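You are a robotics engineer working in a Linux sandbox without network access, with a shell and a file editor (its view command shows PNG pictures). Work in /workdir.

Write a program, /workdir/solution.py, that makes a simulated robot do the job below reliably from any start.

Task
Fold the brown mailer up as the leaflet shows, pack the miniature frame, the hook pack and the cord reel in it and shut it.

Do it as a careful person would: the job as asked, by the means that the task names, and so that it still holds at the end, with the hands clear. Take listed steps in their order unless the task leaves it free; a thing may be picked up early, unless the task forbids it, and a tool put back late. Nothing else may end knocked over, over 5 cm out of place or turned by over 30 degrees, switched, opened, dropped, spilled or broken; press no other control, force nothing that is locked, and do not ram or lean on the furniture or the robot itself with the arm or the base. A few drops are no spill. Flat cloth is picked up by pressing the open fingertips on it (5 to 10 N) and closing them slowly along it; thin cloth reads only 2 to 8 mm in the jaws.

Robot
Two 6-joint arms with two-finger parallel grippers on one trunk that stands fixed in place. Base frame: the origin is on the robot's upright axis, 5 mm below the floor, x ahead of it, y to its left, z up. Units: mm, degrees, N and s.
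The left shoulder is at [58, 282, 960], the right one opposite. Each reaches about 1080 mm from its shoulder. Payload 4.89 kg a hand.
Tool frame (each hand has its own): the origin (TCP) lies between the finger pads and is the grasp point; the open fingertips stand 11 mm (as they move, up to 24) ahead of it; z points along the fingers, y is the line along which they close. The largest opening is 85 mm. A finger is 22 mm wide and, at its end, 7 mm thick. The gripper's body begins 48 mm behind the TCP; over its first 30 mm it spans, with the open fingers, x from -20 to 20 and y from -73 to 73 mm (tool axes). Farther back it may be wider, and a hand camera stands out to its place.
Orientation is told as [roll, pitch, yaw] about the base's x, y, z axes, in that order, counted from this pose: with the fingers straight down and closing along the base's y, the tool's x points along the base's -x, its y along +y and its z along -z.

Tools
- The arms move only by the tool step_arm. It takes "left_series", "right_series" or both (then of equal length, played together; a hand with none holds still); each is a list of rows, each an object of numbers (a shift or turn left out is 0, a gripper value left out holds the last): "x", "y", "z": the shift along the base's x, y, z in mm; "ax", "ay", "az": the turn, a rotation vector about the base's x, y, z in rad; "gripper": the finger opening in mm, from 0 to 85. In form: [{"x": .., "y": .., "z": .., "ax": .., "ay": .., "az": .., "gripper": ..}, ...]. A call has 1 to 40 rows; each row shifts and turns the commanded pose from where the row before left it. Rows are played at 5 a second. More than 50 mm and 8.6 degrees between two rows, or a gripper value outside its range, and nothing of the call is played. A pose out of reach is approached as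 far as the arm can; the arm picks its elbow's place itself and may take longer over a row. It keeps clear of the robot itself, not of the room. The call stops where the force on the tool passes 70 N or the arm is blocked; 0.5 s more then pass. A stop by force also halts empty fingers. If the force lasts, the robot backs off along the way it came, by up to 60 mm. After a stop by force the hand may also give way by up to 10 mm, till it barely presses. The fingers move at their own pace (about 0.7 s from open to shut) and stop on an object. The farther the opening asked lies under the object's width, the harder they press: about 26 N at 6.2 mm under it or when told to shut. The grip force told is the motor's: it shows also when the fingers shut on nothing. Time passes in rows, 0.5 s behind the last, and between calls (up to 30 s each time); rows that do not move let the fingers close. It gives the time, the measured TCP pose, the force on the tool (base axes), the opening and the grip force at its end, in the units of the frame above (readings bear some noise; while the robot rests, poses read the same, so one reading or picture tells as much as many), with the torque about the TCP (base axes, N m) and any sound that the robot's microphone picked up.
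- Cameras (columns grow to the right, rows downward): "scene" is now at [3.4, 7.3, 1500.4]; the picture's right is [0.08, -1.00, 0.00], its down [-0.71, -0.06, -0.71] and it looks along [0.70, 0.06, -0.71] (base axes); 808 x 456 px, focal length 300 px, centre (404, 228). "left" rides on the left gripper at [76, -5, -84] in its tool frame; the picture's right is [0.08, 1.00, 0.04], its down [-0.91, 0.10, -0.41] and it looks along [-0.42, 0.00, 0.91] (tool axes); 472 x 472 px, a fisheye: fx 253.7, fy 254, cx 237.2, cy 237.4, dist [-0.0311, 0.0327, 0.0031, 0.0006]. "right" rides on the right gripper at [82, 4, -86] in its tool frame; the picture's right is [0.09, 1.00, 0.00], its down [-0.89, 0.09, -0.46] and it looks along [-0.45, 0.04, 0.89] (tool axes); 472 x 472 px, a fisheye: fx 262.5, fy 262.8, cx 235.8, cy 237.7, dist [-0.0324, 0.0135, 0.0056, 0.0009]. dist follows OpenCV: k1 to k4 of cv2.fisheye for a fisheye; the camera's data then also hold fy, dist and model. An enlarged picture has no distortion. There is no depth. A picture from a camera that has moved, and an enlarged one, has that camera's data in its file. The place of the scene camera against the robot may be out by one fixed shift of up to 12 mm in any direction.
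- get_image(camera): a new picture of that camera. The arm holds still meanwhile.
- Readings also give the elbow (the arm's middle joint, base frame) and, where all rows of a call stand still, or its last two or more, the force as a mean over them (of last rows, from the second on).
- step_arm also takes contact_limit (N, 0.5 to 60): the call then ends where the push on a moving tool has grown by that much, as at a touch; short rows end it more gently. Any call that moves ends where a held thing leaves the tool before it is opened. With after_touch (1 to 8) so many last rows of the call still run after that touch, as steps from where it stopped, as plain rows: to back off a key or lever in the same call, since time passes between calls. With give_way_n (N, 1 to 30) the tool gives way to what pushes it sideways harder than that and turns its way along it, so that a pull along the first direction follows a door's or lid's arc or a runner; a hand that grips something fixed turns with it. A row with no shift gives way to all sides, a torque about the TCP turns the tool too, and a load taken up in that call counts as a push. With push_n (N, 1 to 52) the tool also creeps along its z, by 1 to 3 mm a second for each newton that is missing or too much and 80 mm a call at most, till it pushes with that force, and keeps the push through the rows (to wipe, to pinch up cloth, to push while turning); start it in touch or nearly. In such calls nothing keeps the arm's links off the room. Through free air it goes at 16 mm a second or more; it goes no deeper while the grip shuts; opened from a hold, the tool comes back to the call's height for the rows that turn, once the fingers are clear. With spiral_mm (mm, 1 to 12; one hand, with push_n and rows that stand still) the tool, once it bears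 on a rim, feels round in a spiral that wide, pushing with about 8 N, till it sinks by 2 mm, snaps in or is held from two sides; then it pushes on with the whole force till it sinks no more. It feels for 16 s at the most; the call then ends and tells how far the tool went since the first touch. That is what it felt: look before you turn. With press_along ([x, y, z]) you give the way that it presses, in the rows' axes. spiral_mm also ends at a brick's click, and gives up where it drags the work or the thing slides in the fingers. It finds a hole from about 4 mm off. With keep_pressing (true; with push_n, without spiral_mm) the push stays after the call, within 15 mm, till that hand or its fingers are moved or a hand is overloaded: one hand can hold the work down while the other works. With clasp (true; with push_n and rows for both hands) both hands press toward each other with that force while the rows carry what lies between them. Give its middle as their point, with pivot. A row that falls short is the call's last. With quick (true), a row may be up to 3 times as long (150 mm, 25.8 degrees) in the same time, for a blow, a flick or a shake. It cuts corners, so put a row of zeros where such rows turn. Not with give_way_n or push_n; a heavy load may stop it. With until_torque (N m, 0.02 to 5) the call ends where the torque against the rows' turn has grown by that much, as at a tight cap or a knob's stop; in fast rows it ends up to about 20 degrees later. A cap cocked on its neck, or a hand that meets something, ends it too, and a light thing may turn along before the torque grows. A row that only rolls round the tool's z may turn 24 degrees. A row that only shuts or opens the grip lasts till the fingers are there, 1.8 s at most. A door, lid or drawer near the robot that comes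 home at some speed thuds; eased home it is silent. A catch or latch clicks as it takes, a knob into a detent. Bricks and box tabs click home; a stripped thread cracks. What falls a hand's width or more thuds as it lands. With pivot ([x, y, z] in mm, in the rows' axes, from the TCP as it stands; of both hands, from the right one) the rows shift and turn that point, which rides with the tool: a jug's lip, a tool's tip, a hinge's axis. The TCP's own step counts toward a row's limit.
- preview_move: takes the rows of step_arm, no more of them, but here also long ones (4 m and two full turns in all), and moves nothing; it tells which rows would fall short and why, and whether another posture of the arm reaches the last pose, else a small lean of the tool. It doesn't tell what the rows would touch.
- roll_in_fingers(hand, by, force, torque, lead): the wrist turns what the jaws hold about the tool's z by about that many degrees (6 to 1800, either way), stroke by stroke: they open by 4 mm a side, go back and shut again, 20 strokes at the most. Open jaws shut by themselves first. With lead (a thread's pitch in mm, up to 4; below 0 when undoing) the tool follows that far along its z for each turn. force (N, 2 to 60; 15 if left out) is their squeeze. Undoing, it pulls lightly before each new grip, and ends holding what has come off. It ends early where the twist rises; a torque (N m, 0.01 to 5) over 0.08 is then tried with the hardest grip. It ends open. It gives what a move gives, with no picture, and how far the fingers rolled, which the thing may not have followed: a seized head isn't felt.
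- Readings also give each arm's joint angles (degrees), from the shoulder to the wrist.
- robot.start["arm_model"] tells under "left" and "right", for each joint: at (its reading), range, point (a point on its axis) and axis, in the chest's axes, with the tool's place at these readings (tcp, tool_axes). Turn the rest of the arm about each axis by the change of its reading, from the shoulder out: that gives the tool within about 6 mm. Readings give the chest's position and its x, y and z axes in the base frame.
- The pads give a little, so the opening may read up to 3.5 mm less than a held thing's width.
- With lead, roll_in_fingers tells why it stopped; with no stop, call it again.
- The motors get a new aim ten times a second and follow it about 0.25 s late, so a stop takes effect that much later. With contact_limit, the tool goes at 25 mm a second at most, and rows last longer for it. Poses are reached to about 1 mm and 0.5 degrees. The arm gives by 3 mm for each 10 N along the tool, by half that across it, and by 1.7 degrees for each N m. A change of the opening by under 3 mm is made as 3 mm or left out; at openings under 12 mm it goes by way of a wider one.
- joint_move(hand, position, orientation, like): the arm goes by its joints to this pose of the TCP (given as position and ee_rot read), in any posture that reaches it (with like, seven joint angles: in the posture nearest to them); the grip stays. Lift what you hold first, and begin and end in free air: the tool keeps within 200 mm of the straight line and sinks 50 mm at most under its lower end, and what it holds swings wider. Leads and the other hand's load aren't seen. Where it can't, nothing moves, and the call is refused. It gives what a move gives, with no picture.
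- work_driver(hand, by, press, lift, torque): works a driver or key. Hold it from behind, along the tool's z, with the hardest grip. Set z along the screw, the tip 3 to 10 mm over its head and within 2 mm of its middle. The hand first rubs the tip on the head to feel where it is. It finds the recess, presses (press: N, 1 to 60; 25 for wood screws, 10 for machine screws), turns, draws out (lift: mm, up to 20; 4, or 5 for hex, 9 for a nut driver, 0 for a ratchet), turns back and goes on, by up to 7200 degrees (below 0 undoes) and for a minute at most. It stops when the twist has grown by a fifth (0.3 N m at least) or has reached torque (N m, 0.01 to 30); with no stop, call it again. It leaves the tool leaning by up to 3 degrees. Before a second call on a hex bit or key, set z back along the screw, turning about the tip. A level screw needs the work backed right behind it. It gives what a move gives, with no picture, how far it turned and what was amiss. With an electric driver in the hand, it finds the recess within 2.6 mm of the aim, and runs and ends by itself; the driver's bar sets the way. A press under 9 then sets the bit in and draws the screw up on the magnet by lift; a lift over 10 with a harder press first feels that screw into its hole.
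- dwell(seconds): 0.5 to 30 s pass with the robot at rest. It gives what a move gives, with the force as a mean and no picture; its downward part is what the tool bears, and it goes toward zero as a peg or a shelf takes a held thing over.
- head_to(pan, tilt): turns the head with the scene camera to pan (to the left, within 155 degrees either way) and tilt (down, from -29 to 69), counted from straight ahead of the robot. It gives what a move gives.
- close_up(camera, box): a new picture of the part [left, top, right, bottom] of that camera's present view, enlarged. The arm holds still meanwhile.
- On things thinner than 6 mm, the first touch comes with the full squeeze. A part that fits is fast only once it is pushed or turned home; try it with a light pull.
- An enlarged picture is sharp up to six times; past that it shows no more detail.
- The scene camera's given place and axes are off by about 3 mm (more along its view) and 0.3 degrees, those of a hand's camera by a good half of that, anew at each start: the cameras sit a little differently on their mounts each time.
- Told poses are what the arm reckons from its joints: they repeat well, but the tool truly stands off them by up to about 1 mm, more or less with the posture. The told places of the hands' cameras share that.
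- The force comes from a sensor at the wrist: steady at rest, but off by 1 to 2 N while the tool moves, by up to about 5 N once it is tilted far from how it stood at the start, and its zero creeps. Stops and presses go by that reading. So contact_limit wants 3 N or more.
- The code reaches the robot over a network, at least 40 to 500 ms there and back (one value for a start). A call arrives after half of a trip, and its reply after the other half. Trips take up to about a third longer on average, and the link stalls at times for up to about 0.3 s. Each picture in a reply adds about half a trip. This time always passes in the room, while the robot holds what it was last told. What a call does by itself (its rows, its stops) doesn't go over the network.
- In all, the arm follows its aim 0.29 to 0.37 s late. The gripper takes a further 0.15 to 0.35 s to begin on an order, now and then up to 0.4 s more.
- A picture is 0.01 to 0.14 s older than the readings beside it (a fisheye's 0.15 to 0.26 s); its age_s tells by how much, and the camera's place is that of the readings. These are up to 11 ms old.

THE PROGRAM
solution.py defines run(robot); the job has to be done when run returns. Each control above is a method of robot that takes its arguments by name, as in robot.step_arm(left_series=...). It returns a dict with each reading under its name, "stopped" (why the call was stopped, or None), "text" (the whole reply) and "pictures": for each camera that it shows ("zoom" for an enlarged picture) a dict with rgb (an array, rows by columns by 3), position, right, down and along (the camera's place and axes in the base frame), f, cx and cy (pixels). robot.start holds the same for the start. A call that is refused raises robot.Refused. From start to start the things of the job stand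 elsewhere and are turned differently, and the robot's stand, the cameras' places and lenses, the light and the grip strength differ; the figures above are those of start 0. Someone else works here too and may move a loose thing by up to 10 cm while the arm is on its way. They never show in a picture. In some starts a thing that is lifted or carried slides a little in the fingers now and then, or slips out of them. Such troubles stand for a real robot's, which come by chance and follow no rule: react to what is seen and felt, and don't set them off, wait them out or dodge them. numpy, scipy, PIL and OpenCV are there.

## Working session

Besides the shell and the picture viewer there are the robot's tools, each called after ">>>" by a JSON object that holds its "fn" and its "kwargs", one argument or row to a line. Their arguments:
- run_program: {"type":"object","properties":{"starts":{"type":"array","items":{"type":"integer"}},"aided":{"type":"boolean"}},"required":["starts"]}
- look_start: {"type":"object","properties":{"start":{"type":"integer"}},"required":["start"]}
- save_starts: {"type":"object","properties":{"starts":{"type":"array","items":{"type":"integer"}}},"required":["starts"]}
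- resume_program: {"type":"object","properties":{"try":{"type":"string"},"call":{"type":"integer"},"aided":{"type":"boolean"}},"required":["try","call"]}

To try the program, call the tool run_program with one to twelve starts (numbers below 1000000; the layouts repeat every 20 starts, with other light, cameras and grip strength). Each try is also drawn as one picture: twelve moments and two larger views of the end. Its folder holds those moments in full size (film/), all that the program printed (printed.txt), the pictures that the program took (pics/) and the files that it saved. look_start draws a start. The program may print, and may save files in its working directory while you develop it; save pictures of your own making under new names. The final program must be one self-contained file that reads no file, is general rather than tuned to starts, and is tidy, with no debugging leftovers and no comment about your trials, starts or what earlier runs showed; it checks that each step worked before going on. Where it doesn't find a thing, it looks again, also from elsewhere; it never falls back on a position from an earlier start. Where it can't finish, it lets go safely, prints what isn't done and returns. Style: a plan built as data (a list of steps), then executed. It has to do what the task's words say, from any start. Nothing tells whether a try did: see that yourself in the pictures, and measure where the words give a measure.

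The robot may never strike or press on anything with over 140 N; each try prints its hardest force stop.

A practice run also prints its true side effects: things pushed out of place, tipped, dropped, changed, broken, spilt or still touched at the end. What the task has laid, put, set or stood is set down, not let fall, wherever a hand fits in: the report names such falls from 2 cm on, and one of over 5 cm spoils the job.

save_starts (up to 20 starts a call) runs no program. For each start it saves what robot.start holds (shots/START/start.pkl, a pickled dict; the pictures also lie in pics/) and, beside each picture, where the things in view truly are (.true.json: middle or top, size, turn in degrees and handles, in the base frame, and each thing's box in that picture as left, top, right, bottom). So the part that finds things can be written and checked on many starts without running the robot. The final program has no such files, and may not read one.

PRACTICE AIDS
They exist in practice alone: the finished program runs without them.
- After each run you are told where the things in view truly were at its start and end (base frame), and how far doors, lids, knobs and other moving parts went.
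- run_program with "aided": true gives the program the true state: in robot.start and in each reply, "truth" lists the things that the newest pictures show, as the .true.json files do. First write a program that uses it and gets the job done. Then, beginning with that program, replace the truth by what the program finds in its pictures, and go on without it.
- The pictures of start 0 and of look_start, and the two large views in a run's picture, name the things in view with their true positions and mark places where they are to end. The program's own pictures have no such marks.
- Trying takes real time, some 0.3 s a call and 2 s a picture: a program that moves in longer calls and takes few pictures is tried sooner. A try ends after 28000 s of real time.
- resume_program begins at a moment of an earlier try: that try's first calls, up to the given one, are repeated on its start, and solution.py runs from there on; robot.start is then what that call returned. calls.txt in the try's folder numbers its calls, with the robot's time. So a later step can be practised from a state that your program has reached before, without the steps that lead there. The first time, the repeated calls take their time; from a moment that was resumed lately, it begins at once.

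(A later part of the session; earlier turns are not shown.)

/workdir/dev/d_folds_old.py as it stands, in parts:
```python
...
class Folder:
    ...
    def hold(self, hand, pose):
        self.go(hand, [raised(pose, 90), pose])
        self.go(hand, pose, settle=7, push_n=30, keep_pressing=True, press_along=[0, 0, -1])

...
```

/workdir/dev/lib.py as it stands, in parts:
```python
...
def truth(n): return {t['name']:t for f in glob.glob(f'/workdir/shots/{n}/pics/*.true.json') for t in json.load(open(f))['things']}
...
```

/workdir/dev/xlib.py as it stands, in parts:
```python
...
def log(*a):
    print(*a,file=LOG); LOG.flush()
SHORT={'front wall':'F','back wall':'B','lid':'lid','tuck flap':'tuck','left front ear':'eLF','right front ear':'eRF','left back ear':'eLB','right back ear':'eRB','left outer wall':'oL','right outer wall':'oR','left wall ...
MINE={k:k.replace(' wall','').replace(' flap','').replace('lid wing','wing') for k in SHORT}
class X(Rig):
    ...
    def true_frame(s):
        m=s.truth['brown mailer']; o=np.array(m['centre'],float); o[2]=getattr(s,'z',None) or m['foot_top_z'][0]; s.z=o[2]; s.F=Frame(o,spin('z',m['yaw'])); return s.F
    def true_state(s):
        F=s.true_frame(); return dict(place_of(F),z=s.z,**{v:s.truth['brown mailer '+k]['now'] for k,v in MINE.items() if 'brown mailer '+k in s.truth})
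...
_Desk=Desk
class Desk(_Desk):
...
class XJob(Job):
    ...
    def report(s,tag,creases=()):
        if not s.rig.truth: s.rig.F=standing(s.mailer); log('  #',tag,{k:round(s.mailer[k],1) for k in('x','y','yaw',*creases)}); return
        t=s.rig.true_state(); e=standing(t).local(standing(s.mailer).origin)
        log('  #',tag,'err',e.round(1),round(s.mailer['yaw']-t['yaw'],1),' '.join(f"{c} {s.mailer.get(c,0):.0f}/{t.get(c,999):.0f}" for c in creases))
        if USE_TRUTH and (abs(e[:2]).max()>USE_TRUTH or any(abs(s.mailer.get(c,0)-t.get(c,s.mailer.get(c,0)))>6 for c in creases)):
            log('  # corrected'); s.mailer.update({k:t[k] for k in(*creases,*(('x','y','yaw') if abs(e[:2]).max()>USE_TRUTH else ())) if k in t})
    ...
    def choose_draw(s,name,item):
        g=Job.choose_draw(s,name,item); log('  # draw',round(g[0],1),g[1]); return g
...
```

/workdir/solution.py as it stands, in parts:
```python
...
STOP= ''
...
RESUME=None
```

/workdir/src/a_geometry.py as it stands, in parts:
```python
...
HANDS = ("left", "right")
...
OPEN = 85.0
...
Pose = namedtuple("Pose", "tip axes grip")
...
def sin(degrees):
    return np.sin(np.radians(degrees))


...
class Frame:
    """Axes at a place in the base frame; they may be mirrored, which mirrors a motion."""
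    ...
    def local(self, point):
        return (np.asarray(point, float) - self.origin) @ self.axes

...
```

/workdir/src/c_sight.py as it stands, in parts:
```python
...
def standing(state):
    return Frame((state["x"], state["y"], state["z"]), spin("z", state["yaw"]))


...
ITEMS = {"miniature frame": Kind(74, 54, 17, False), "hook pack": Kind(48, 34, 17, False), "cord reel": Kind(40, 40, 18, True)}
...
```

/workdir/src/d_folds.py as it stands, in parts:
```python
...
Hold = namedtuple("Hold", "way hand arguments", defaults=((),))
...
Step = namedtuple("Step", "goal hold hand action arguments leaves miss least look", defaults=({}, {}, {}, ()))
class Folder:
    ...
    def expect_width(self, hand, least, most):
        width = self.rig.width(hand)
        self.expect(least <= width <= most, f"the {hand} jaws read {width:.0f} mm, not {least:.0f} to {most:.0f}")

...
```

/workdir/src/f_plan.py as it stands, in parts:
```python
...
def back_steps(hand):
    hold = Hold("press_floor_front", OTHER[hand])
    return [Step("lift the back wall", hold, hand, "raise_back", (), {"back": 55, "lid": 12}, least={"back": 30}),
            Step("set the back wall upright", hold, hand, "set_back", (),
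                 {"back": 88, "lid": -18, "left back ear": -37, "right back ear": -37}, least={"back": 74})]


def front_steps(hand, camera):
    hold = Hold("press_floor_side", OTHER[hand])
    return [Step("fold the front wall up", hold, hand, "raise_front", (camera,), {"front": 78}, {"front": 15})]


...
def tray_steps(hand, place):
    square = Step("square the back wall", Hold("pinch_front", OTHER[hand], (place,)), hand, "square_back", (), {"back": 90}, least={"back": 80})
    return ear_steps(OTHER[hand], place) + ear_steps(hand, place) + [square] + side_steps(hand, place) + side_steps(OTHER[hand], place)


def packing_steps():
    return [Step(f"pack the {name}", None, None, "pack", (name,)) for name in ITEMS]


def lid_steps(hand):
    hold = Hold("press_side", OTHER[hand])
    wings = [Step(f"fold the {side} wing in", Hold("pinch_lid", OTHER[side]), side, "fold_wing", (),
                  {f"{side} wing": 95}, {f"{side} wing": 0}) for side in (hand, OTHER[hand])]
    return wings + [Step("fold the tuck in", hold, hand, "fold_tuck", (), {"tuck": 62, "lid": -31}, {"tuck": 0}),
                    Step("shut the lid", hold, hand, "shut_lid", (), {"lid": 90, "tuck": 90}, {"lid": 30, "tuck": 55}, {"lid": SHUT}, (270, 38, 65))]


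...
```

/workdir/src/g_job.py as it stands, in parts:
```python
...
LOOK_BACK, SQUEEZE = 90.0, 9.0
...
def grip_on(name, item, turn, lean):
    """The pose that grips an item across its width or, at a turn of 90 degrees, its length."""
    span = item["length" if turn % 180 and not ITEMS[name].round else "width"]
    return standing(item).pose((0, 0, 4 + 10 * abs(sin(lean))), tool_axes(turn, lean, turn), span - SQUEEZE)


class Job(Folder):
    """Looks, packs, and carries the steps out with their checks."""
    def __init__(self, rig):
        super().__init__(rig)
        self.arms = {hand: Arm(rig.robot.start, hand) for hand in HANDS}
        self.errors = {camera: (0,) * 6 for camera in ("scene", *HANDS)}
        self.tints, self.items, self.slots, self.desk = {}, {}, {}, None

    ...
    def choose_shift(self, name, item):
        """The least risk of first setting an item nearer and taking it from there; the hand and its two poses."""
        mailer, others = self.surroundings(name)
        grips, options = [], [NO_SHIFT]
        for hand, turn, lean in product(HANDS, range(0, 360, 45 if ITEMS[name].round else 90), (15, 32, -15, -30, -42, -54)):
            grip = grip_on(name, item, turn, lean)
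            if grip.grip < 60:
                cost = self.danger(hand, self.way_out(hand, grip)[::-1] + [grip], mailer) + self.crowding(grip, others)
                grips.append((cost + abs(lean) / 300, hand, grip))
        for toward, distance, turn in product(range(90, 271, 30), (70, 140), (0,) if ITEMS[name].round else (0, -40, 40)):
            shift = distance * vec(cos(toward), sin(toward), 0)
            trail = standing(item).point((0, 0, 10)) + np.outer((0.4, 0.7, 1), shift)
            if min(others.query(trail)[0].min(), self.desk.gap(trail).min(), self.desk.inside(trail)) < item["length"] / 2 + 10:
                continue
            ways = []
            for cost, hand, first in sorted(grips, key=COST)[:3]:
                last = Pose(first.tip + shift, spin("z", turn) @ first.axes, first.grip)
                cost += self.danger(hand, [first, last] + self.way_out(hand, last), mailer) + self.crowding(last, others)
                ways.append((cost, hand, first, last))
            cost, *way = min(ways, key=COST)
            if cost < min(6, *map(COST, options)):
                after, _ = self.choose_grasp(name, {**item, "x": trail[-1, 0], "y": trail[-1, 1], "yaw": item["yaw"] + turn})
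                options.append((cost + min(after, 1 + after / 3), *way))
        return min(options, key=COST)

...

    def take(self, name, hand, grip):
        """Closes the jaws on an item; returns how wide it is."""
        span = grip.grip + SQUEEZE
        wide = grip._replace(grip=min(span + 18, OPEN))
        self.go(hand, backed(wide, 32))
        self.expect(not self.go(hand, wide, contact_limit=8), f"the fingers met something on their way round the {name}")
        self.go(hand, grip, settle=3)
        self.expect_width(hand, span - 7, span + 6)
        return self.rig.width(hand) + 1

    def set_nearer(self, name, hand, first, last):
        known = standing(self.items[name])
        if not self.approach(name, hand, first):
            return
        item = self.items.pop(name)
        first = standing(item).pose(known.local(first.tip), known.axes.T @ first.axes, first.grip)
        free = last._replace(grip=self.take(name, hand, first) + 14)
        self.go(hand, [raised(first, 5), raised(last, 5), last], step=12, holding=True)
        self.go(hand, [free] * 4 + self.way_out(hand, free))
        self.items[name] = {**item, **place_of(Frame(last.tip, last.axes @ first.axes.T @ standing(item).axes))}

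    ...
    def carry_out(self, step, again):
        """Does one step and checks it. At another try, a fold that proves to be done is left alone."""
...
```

```bash
cd /workdir && cat dev/xlib.py dev/b.sh dev/l.sh dev/p.sh dev/lib.py dev/t_plan.py dev/v.py
```

```text
import pickle,inspect,time
LOG=open('log.txt','w')
def log(*a):
    print(*a,file=LOG); LOG.flush()
SHORT={'front wall':'F','back wall':'B','lid':'lid','tuck flap':'tuck','left front ear':'eLF','right front ear':'eRF','left back ear':'eLB','right back ear':'eRB','left outer wall':'oL','right outer wall':'oR','left wall top':'tL','right wall top':'tR','left inner wall':'iL','right inner wall':'iR','left lid wing':'wL','right lid wing':'wR'}
MINE={k:k.replace(' wall','').replace(' flap','').replace('lid wing','wing') for k in SHORT}
class X(Rig):
    def __init__(s,robot):
        Rig.__init__(s,robot); s.shown={}
        for h in HANDS:
            if s.state[h+'_finger_force']>5 or s.aim[h].grip<1.5: s.aim[h]=s.pose(h,0.)
        s.truth={t['name']:t for t in robot.start.get('truth') or []}; s.F=Frame((0,0,0),np.eye(3))
        if s.truth: s.true_frame()
    def true_frame(s):
        m=s.truth['brown mailer']; o=np.array(m['centre'],float); o[2]=getattr(s,'z',None) or m['foot_top_z'][0]; s.z=o[2]; s.F=Frame(o,spin('z',m['yaw'])); return s.F
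    def true_state(s):
        F=s.true_frame(); return dict(place_of(F),z=s.z,**{v:s.truth['brown mailer '+k]['now'] for k,v in MINE.items() if 'brown mailer '+k in s.truth})
    def call(s,control,**a):
        r=Rig.call(s,control,**a)
        t={t['name']:t for t in r.get('truth') or []}; s.truth.update(t)
        ang=''
        for k,v in SHORT.items():
            q=t.get('brown mailer '+k)
            if q and abs(q['now']-s.shown.get(v,0))>1.9: s.shown[v]=q['now']; ang+=f" {v}={q['now']:.0f}"
        f=lambda v:' '.join(f'{a:.0f}' for a in v); ms=''
        for k in('brown mailer',*ITEMS,'mailer leaflet'):
            m=t.get(k)
            if m and 'yaw' in m:
                now=np.r_[m['centre'],m['yaw']*1.1,m.get('tilt',0)*.8]
                if k in s.shown and abs(now-s.shown[k]).max()>1.5: s.shown[k]=now; ms+=f" {k.split()[-1]}({f(s.F.local(m['centre']))} y{m['yaw']-place_of(s.F)['yaw']:.0f} t{m.get('tilt')})"
                s.shown.setdefault(k,now)
        extra=[l[:150] for l in r['text'].split('\n') if not l.startswith(('left_','right_','time_s','chest','head pan','left joints','right joints','taken')) and 'times; it' not in l and 'so far' not in l]
        hs=''.join(f" {h[0].upper()}({f(s.F.local(s.pose(h).tip))}|{f(s.force(h)@s.F.axes)}|{s.width(h):.0f})" for h in HANDS if h+'_series' in a)
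        tag=next(fr.function for fr in inspect.stack(0)[1:] if fr.function not in('move','go','press'))
        if control=='step_arm' or ang or ms: log(f"[{s.robot._n-1}] {tag}{hs}{ang}{ms} {extra or ''}".replace('-0 ','0 ').replace('-0|','0|'))
        return r
_evidence=evidence
def evidence(*a):
    e=_evidence(*a); log(f'  # ev {e:.2f}'); return e
_Desk=Desk
class Desk(_Desk):
    def __init__(s,start,corner,obstacles): _Desk.__init__(s,start,corner,obstacles); s.obstacles=obstacles
class XJob(Job):
    def seen_by(s,camera,picture):
        v=Job.seen_by(s,camera,picture); s.keep(v,camera); return v
    def keep(s,v,camera):
        p=dict(v.picture); p['rgb']=cv2.imencode('.png',v.rgb)[1]
        pickle.dump(dict(picture=p,error=s.errors[camera],tint=s.tints.get(camera,s.tints.get('scene')),truth=s.rig.truth,mailer=dict(s.mailer),goal=getattr(s,'goal',''),why=[fr.function for fr in inspect.stack(0)[2:8]],poses={h:tuple(s.rig.pose(h)) for h in HANDS}),open(f'v{s.rig.robot._n-1:03d}_{camera}.pkl','wb'))
    def report(s,tag,creases=()):
        if not s.rig.truth: s.rig.F=standing(s.mailer); log('  #',tag,{k:round(s.mailer[k],1) for k in('x','y','yaw',*creases)}); return
        t=s.rig.true_state(); e=standing(t).local(standing(s.mailer).origin)
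        log('  #',tag,'err',e.round(1),round(s.mailer['yaw']-t['yaw'],1),' '.join(f"{c} {s.mailer.get(c,0):.0f}/{t.get(c,999):.0f}" for c in creases))
        if USE_TRUTH and (abs(e[:2]).max()>USE_TRUTH or any(abs(s.mailer.get(c,0)-t.get(c,s.mailer.get(c,0)))>6 for c in creases)):
            log('  # corrected'); s.mailer.update({k:t[k] for k in(*creases,*(('x','y','yaw') if abs(e[:2]).max()>USE_TRUTH else ())) if k in t})
    def locate(s,*a):
        v=Job.locate(s,*a); s.report('locate',('back','lid')); return v
    def survey(s):
        Job.survey(s); s.report('survey')
    def spot(s,view,name,centre,radius,**k):
        it=Job.spot(s,view,name,centre,radius,**k); t=s.rig.truth.get(name)
        log('  # spot',name[:4],it and ((standing(it).origin-t['centre'])[:2].round() if t else (round(it['x']),round(it['y']))),it and t and round((it['yaw']-t['yaw']+90)%180-90)); return it
    def choose_grasp(s,name,item):
        g=Job.choose_grasp(s,name,item)
        if inspect.stack(0)[1].function!='choose_draw': log('  # grasp',round(g[0],1),*g[1])
        return g
    def choose_draw(s,name,item):
        g=Job.choose_draw(s,name,item); log('  # draw',round(g[0],1),g[1]); return g
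    def approach(s,name,*a):
        g=Job.approach(s,name,*a); it=s.items[name]; t=s.rig.truth.get(name)
        if t: log('  # size',round(it['length']-t['size'][0]),round(it['width']-t['size'][1]))
        return g
    def carry_out(s,step):
        s.goal=step.goal; n=s.rig.robot._n-1; log('==',step.goal,step.hand,'call',n,'t',round(s.rig.state['time_s']))
        pickle.dump(dict(mailer=s.mailer,items=s.items,slots=s.slots,tints=s.tints,held=s.held and tuple(s.held),aim={h:tuple(p) for h,p in s.rig.aim.items()},z=getattr(s.rig,'z',None),errors=s.errors,obstacles=[np.float32(f) for f in s.desk.obstacles],corner=(s.desk.corner.origin,s.desk.corner.axes),
            plan=[(*q[:1],q.hold and tuple(q.hold),*q[2:]) for q in s.plan[s.plan.index(step):]],start={k:s.rig.robot.start[k] for k in('arm_model','chest position')},truth=s.rig.truth),open(f'job{n:03d}.pkl','wb'))
        return not(STOP and STOP in step.goal) and Job.carry_out(s,step)
def run(robot):
    t0=time.time()
    if RESUME:
        d=pickle.loads(__import__('zlib').decompress(RESUME)); robot.start.update(robot.dwell(seconds=0.5)); robot.start.update(d['start'])
        x=X(robot); x.z=d['z']; x.truth={**d['truth'],**x.truth} if x.truth else {}; j=XJob(x); j.mailer,j.items,j.slots,j.tints=d['mailer'],d['items'],d['slots'],d['tints']; j.held=d['held'] and Hold(*d['held']); x.aim={h:Pose(*p) for h,p in d['aim'].items()}
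        x.F=standing(j.mailer); x.z=x.z or j.mailer['z']; x.truth and x.true_frame()
        j.desk=Desk(robot.start,Frame(*d['corner']),d['obstacles']); j.errors=d['errors']
        j.plan=fresh([Step(q[0],q[1] and Hold(*q[1]),*q[2:]) for q in d['plan']])
    else:
        j=XJob(X(robot)); t1=time.time(); j.plan=j.prepare()
        log('plan',round(time.time()-t1),[(q.hand,j.desk.corner.local(standing({**q.hold.place,'z':0}).origin)[:2].round().tolist(),round(q.hold.place['yaw'])) for q in j.plan[1:4]],j.plan[-2].hand)
    for step in j.plan:
        if not j.carry_out(step): print('FAILED',step.goal); break
    log('real',round(time.time()-t0))
    if j.rig.truth:
        t=j.rig.true_state(); log('END',{SHORT[k]:round(t[v]) for k,v in MINE.items() if v in t},[(standing(t).local(j.rig.truth[k]['centre']).round().tolist(),j.rig.truth[k].get('tilt')) for k in ITEMS])
def fresh(plan):
    P=back_steps('left',None)+front_steps('left',None)+tray_steps('left',None)+packing_steps()+lid_steps('left'); P={q.goal:q for q in P}
    return [P.get(q.goal,q)._replace(hold=q.hold,hand=q.hand) for q in plan]
#!/bin/bash
# b.sh [truth-threshold] [stop-goal] [resume job.pkl] [tries]
cd /workdir; cat src/[a-g]_*.py dev/xlib.py > solution.py
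python3 - "$@" >> solution.py <<'P'
import sys,zlib,pickle,numpy as np
a=sys.argv[1:]+['']*4
print('USE_TRUTH=',a[0] or 0); print('STOP=',repr(a[1])); print('TRIES=',a[3] or 1)
if a[2]: d=pickle.load(open(a[2],'rb')); print('RESUME=',repr(zlib.compress(pickle.dumps(d))))
else: print('RESUME=None')
P
#!/bin/bash
# l.sh N [tail]: summary of the last N runs
cd /workdir; for d in $(ls -d runs/* | tail -${1:-1}); do echo "##### $d"; grep -E "^plan|^==|#|stopped|reach|^END|^real" $d/log.txt | grep -v "as much as was" | sed -E 's/  # (locate )?//; s/ +/ /g; s/\[ /[/' | awk '{printf "%s%s", (/^(==|END|real|plan|\[)/?"\n":" | "), $0}' | cut -c1-260; echo; cat $d/printed.txt | cut -c1-300; done
cd /workdir/dev; export OMP_NUM_THREADS=1; (python3 t_plan.py 0 1 22 23 4 5 6 7 8 9 > /tmp/a.txt 2>&1 &  python3 t_plan.py 10 11 12 13 14 15 36 17 18 19 > /tmp/b.txt 2>&1; wait); cat /tmp/a.txt; grep -q Traceback /tmp/a.txt || cat /tmp/b.txt
import sys,glob,pickle,json,time,os
for f in sorted(glob.glob('/workdir/src/[a-g]_*.py')): exec(compile(open(f).read(),f,'exec'))
def truth(n): return {t['name']:t for f in glob.glob(f'/workdir/shots/{n}/pics/*.true.json') for t in json.load(open(f))['things']}
def load(f):
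    d=pickle.load(open(f,'rb')); d['picture']['rgb']=cv2.imdecode(d['picture']['rgb'],1); d['view']=View(d['picture'],d['tint'],d.get('error',(0,)*6)); return d
from lib import *
N9='far near bench j6 sing s1 s2 s3 obst'.split()
def worst(mg,n=9): i=np.argmin(mg); return f"{'lrx'[i//n]}.{(N9+['box'])[i%n] if i<2*n else ''} {mg[i]:.0f}"
def setup(n):
    T=truth(n); m=T['brown mailer']; S=pickle.load(open(f'/workdir/shots/{n}/start.pkl','rb')); v=View(S['pictures']['scene'],table_tint(S['pictures']['scene']['rgb']))
    z=m['foot_top_z'][0]; s,_=find_blank(v,z); C=find_corner(v,s); D=Desk({h:Arm(S,h) for h in HANDS},C,find_obstacles(v,C))
    items={k:dict(x=T[k]['centre'][0],y=T[k]['centre'][1],z=z,yaw=T[k]['yaw'],length=T[k]['size'][0],width=T[k]['size'][1]) for k in ITEMS if k in T}
    class R: pass
    r=R(); r.start=S; j=Job(Rig(r)); j.desk=D; j.items=items; j.mailer=s
    return j
if __name__=='__main__':
  for n in map(int,sys.argv[1:]):
    j=setup(n); D,s,items=j.desk,j.mailer,j.items; z=s['z']; t=time.time()
    P=make_plan(D,s,items,[]); mid=standing(s).point((0,0,190))
    out=[worst(D.margins({h:track([Pose(mid+(0,y,0),tool_axes(c),OPEN) for c in(110,180,250)]+[j.rest_pose(h),j.park_pose(h)]) for h,y in zip(HANDS,(130,-130))}))]
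    F=standing(s)
    if P[0].action=='shove':
        d,tn,sc=P.pop(0).arguments; E=along_arc(F,d,tn); ps=pushers([F,E],sc,4); F=E
        out.append(f"{d} {tn} {[(a[0],b) for a,b in sc]} {worst(D.margins({h:track(ps[h]) for h in HANDS}))} it{Planner(D,items).items.query([p.tip for h in HANDS for p in ps[h]])[0].min():.0f}")
    for st in(P[:2],P[2:3],P[3:12]+P[15:-1]):
        if st[0].hold.arguments: F=standing({**st[0].hold.arguments[0],'z':z})
        mg=D.margins(Rehearsal([q._replace(hold=q.hold._replace(arguments=(HOME,)*len(q.hold.arguments))) for q in st]).placed(F))
        out.append(f"{st[-1].hand[0]}{sum(st[-1].arguments)} {worst(mg)}"+f" {D.corner.local(F.origin)[:2].round().astype(int)} {place_of(F)['yaw']-place_of(D.corner)['yaw']:.0f}"*(len(st)>1))
    t=time.time()-t; j.mailer={**s,**P[3].hold.arguments[0]}
    for q in P[:12]: j.mailer.update(q.leaves)
    if not os.environ.get('K'): print(n,round(t),' | '.join(out[1:]),flush=True); continue
    out=[]
    for k in list(items):
        c,g=j.choose_grasp(k,items[k]); o=f"{g.hand[0]}{g.lean}{'ORL'[int(g.lane)]} {c:.1f}"
        for _ in range(2):
          if c>.9:
            t0=time.time(); d,h,f,l=j.choose_shift(k,items[k]); o+=f" >{d:.1f} ({time.time()-t0:.0f}s)"
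            if d>c: break
            o+=f' {h[0]}{np.degrees(np.arccos(-f.axes[2,2])):.0f}'; items[k].update(place_of(Frame(l.tip,l.axes@f.axes.T@standing(items[k]).axes))); c,g=j.choose_grasp(k,items[k]); o+=f" {g.hand[0]}{g.lean}{'ORL'[int(g.lane)]} {c:.1f}"
        if c>.7:
            rt=j.route(k,items[k],g); rt=j.way_out(g.hand,rt[0])[::-1]+rt
            o+=' '+worst(D.margins({g.hand:track([p for l in zip(rt,rt[1:]) for p in between(*l)]),OTHER[g.hand]:track([j.park_pose(OTHER[g.hand])])},cKDTree(filled(mailer_shape(j.mailer),3))),10)
        out.append(o); items.pop(k)
    print(n,round(t),' | '.join(out),flush=True)
"""v.py run call_cam ... -> dev/m.png"""
from lib import *
ims=[]
for k in sys.argv[2:]:
    d=load(glob.glob(f'/workdir/runs/{sys.argv[1]}/v{k}*.pkl')[0]); v=d['view']; a=(255*(v.rgb[:,:,::-1]/255.)**.75).astype('u1')
    if os.environ.get('L'): a=np.vstack([a,(np.dstack([v.blue,v.table,v.card])*255).astype('u1')])
    ims.append(cv2.resize(a,None,fx=472/v.rgb.shape[0],fy=472/v.rgb.shape[0],interpolation=cv2.INTER_AREA))
cv2.imwrite('/workdir/dev/m.png',np.hstack(ims))
```

```bash
cd /workdir && cat > /tmp/e1.py <<'E'
import re
p='/workdir/src/g_job.py'; s=open(p).read()
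def rep(a,b):
    global s
    assert s.count(a)==1,(a,s.count(a)); s=s.replace(a,b)
rep('''    """The pose that grips an item across its width or, at a turn of 90 degrees, its length."""
    span = item["length" if turn % 180 and not ITEMS[name].round else "width"]''','''    """The pose that grips an item across its width or, at a turn of about 90 degrees, its length."""
    span = item["length" if abs(sin(turn)) > 0.7 and not ITEMS[name].round else "width"]''')
rep('''        for hand, turn, lean in product(HANDS, range(0, 360, 45 if ITEMS[name].round else 90), (15, 32, -15, -30, -42, -54)):
            grip = grip_on(name, item, turn, lean)
''','''        for hand, turn, askew, lean in product(HANDS, range(0, 360, 90), (0, -20, 20), (15, 32, -15, -30, -42, -54)):
            grip = grip_on(name, item, turn + askew, lean)
''')
rep("grips.append((cost + abs(lean) / 300, hand, grip))","grips.append((cost + abs(lean) / 300 + abs(askew) / 100, hand, grip))")
rep('''    def take(self, name, hand, grip):
        """Closes the jaws on an item; returns how wide it is."""
        span = grip.grip + SQUEEZE
        wide = grip._replace(grip=min(span + 18, OPEN))''','''    def take(self, name, hand, grip, play=0):
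        """Closes the jaws on an item, with some play if it may lie askew between them; returns how wide it is."""
        span = grip.grip + SQUEEZE
        wide = grip._replace(grip=min(span + 18 + play, OPEN))''')
rep("self.expect_width(hand, span - 7, span + 6)","self.expect_width(hand, span - 7, span + 6 + play)")
rep("grip=self.take(name, hand, first) + 14)","grip=min(self.take(name, hand, first, 10) + 16, OPEN))")
open(p,'w').write(s)

p='/workdir/dev/xlib.py'; s=open(p).read()
rep("def __init__(s,start,corner,obstacles): _Desk.__init__(s,start,corner,obstacles)","def __init__(s,arms,corner,obstacles): _Desk.__init__(s,arms,corner,obstacles)")
rep("not in('move','go','press'))","not in('move','go','press','go_both'))")
rep("""!='choose_draw'""","""!='choose_shift'""")
rep("""    def choose_draw(s,name,item):
        g=Job.choose_draw(s,name,item); log('  # draw',round(g[0],1),g[1]); return g""","""    def choose_shift(s,name,item):
        g=Job.choose_shift(s,name,item); log('  # shift',round(g[0],1),g[1],g[1] and (round(np.degrees(np.arccos(-g[2].axes[2,2]))),(g[3].tip-g[2].tip)[:2].round().tolist())); return g""")
i=s.index("    def carry_out(s,step):")
s=s[:i]+'''    def carry_out(s,step,again):
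        s.goal=step.goal; n=s.rig.robot._n-1; log('==',step.goal,step.hand,'call',n,'t',round(s.rig.state['time_s']))
        if s.desk and step in PLAN: pickle.dump(dict(mailer=s.mailer,items=s.items,slots=s.slots,tints=s.tints,held=s.held and tuple(s.held),aim={h:tuple(p) for h,p in s.rig.aim.items()},z=getattr(s.rig,'z',None),errors=s.errors,obstacles=[np.float32(f) for f in s.desk.obstacles],corner=(s.desk.corner.origin,s.desk.corner.axes),
            plan=[(*q[:1],q.hold and tuple(q.hold),*q[2:]) for q in PLAN[PLAN.index(step):]],start={k:s.rig.robot.start[k] for k in('arm_model','chest position')},truth=s.rig.truth),open(f'job{n:03d}.pkl','wb'))
        if STOP and STOP in step.goal: raise StopIteration
        Job.carry_out(s,step,again)
    def survey(j):
        if not RESUME: Job.survey(j); return j.report('survey')
        d=SAVED; x=j.rig
        x.z=d['z']; x.truth={**d['truth'],**x.truth} if x.truth else {}; j.mailer,j.items,j.slots,j.tints=d['mailer'],d['items'],d['slots'],d['tints']; j.held=d['held'] and Hold(*d['held']); x.aim={h:Pose(*p) for h,p in d['aim'].items()}
        x.F=standing(j.mailer); x.z=x.z or j.mailer['z']; x.truth and x.true_frame()
        j.desk=Desk(j.arms,Frame(*d['corner']),d['obstacles']); j.errors=d['errors']
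PLAN=[]; _make_plan=make_plan; _run=run
def make_plan(desk,mailer,items,done):
    t1=time.time()
    if RESUME and not PLAN: PLAN[:]=fresh([Step(q[0],q[1] and Hold(*q[1]),*q[2:]) for q in SAVED['plan']]); done+=[q.goal for q in ALL() if q.goal not in [p.goal for p in PLAN]]; return PLAN[:]
    PLAN[:]=_make_plan(desk,mailer,items,done); pl=[q.hold.arguments[0] for q in PLAN if q.hold and q.hold.arguments][:1]
    log('plan',round(time.time()-t1),[(q.hand or '')[:1]+str(q.arguments or '') for q in PLAN if q.action in('shove','raise_back','raise_front','shut_lid')],[(desk.corner.local(standing({**p,'z':0}).origin)[:2].round().tolist(),round(p['yaw'])) for p in pl]); return PLAN[:]
def run(robot):
    global SAVED
    t0=time.time()
    if RESUME: SAVED=pickle.loads(__import__('zlib').decompress(RESUME)); robot.start.update(robot.dwell(seconds=0.5)); robot.start.update(SAVED['start'])
    j=XJob(X(robot))
    try: type(_run)(_run.__code__,{**globals(),'Job':lambda r:j,'Rig':lambda r:None})(robot)
    except StopIteration: pass
    log('real',round(time.time()-t0))
    if j.rig.truth:
        t=j.rig.true_state(); log('END',{SHORT[k]:round(t[v]) for k,v in MINE.items() if v in t},[(standing(t).local(j.rig.truth[k]['centre']).round().tolist(),j.rig.truth[k].get('tilt')) for k in ITEMS])
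def ALL(): return back_steps('left')+front_steps('left',180)+tray_steps('left',None)+packing_steps()+lid_steps('left')
def fresh(plan):
    P={q.goal:q for q in ALL()}
    return [P.get(q.goal,q)._replace(hold=q.hold,hand=q.hand,arguments=q.arguments) for q in plan]
'''
rep("""    def survey(s):
        Job.survey(s); s.report('survey')
""","")
open(p,'w').write(s)
E
python3 /tmp/e1.py && time bash dev/p.sh
```

```text
0 7 70 20 [(172, 0), (153, 24)] r.obst 19 it102 | l0 l.obst 78 [307  48] 6 | r180 x. 71 | l0 x. 16 [221 107] -20
1 3 120 -15 [(172, 0), (172, 0)] r.obst 128 it28 | l0 l.obst 86 [138  47] -32 | r360 x. 71 | l0 x. 30 [192 129] -40
22 3 110 -10 [(172, 0), (172, 0)] r.obst 81 it63 | l0 l.obst 76 [130  48] -32 | r360 x. 71 | l0 l.obst 28 [184 129] -40
23 6 70 15 [(172, 0), (153, 24)] r.obst 43 it68 | l0 l.obst 68 [229  68] 8 | r180 r.obst 68 | l0 x. 30 [143 129] -30
4 6 90 -25 [(172, 0), (153, 12)] r.obst 64 it49 | l0 l.far 55 [262  72] -8 | l360 x. 27 | l0 x. 30 [260 107] -20
5 8 90 5 [(172, 0), (153, 24)] r.obst 41 it62 | l0 l.far 3 [303  69] 12 | r180 x. 71 | l0 x. 19 [133 107] -20
6 5 40 -10 [(172, 0), (172, 0)] r.obst 128 it39 | r0 x. 44 [213  68] -13 | l360 x. 26 | r0 x. 23 [267 107] -20
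7 6 40 -10 [(172, 0), (153, 24)] r.obst 55 it41 | l0 l.obst 82 [293  66] 14 | r180 r.s1 65 | r0 r.obst 12 [291 129] -50
8 7 70 15 [(172, 0), (153, 0)] r.obst 84 it28 | l0 l.far 40 [274  48] 12 | r180 r.s1 59 | r0 x. 30 [132 107] -20
9 6 70 -20 [(172, 0), (172, 0)] r.obst 58 it60 | r0 x. 37 [259  60] -9 | l360 x. 9 | r0 x. 30 [229 129] -30
10 5 50 10 [(172, 0), (153, 24)] r.obst 55 it37 | r0 r.obst 59 [240  51] -16 | r360 x. 30 | l0 r.obst 29 [210 107] 10
11 7 60 -15 [(172, 0), (153, 24)] r.obst 28 it34 | l0 l.obst 78 [327  64] 9 | r180 x. 71 | l0 x. 30 [213 129] -50
12 7 l0 l.obst 64 [276  72] 0 | r180 x. 71 | l0 r.obst 21 [218 129] -30
13 6 60 -5 [(172, 0), (172, 24)] r.obst 41 it50 | r0 r.far 35 [252  55] -12 | l360 x. 71 | l0 x. 30 [194  85] 0
14 5 70 20 [(172, 0), (172, 12)] r.obst 56 it35 | l0 l.obst 68 [229  65] 3 | r180 r.s1 60 | l0 x. 22 [171 107] -10
15 7 70 5 [(172, 0), (102, 0)] r.obst 59 it27 | l0 l.far 28 [328  52] 8 | r180 x. 71 | r0 x. 24 [186 107] -20
36 5 50 5 [(172, 0), (153, 0)] r.obst 90 it40 | l0 x. 60 [215  76] -13 | r360 r.bench 7 | l0 x. 30 [157 151] 0
17 7 110 -15 [(172, 0), (153, 0)] r.obst 70 it29 | l0 r.j6 72 [329  68] 12 | r180 x. 71 | r0 x. 30 [271 129] -50
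18 3 110 -5 [(153, 0), (172, 0)] r.obst 80 it31 | r0 x. 34 [132  47] -31 | l360 l.bench 11 | l0 x. 30 [130 107] -20
19 7 50 -10 [(172, 0), (172, 0)] r.obst 80 it50 | l0 r.j6 68 [280  71] 9 | r180 x. 71 | r0 x. 30 [222 129] -30
real	1m12.736s
user	2m20.171s
sys	0m0.750s
```

```bash
cd /workdir && time K=1 bash dev/p.sh; bash dev/b.sh 0 "" "" 3; python3 -c "import ast;ast.parse(open('/workdir/solution.py').read())"
```

```text
0 7 l8L 0.1 | l-32L 15.0 >1.2 (3s) l32 r22R 0.4 | l15L 0.5
1 3 l8L 0.1 | r15R 0.4 | r30R 0.4
22 3 l8L 0.2 | r30R 39.4 >2.0 (4s) l32 l8L 0.7 | r8R 0.2
23 5 l30L 0.9 >0.9 (2s) l.obst 17 | r-22O 11.6 >1.3 (6s) l15 l8L 0.9 >0.9 (6s) l.box 3 | r22L 1.7 >2.2 (8s) r.box -1
4 6 l8L 0.1 | l-32L 1.4 >1.8 (3s) l.box -11 | l22L 1.0 >1.1 (7s) l.box -1
5 7 l8L 0.6 | l15L 0.6 | r22L 1.6 >1.8 (3s) r.box -1
6 5 l8L 0.1 | r22R 0.4 | r8L 0.1
7 6 l8L 0.1 | l-22L 3.0 >1.8 (3s) l15 l8L 0.6 | r8R 0.6
8 6 r8L 1.0 >0.7 (1s) r15 r22R 0.4 | r8R 0.1 | r15R 0.1
9 6 l8L 0.1 | r8R 0.2 | r22L 1.3 >1.6 (6s) r.box -2
10 5 l8R 0.2 | r15R 0.3 | r-12R 0.2
11 7 l8R 1.2 >1.1 (7s) l15 l8L 0.5 | l8L 0.1 | l22L 0.5
12 6 l8L 0.1 | l15L 0.6 | l22L 4.3 >2.4 (6s) l32 l15O 1.2 >0.6 (4s) l30 l15L 0.3
13 5 l8L 1.0 >0.6 (2s) l15 l8R 0.2 | r15R 0.5 | r-12R 0.1
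14 5 l-22L 0.4 | r22L 0.7 r.box -3 | r8R 0.2
15 7 l-22L 0.4 | r8R 0.1 | r22R 0.1
36 5 l-22O 1.6 >0.4 (2s) l15 r8R 0.1 | r-32R 0.4 | l8R 0.1
17 6 l8L 0.1 | r15R 1.5 >1.2 (1s) r15 r8R 0.8 r.box 3 | r8R 0.5
18 3 r8R 0.1 | r8R 0.3 | r8R 0.1
19 7 l8L 0.1 | r8R 0.1 | r15R 0.3
real	2m14.553s
user	4m4.986s
sys	0m0.757s
```

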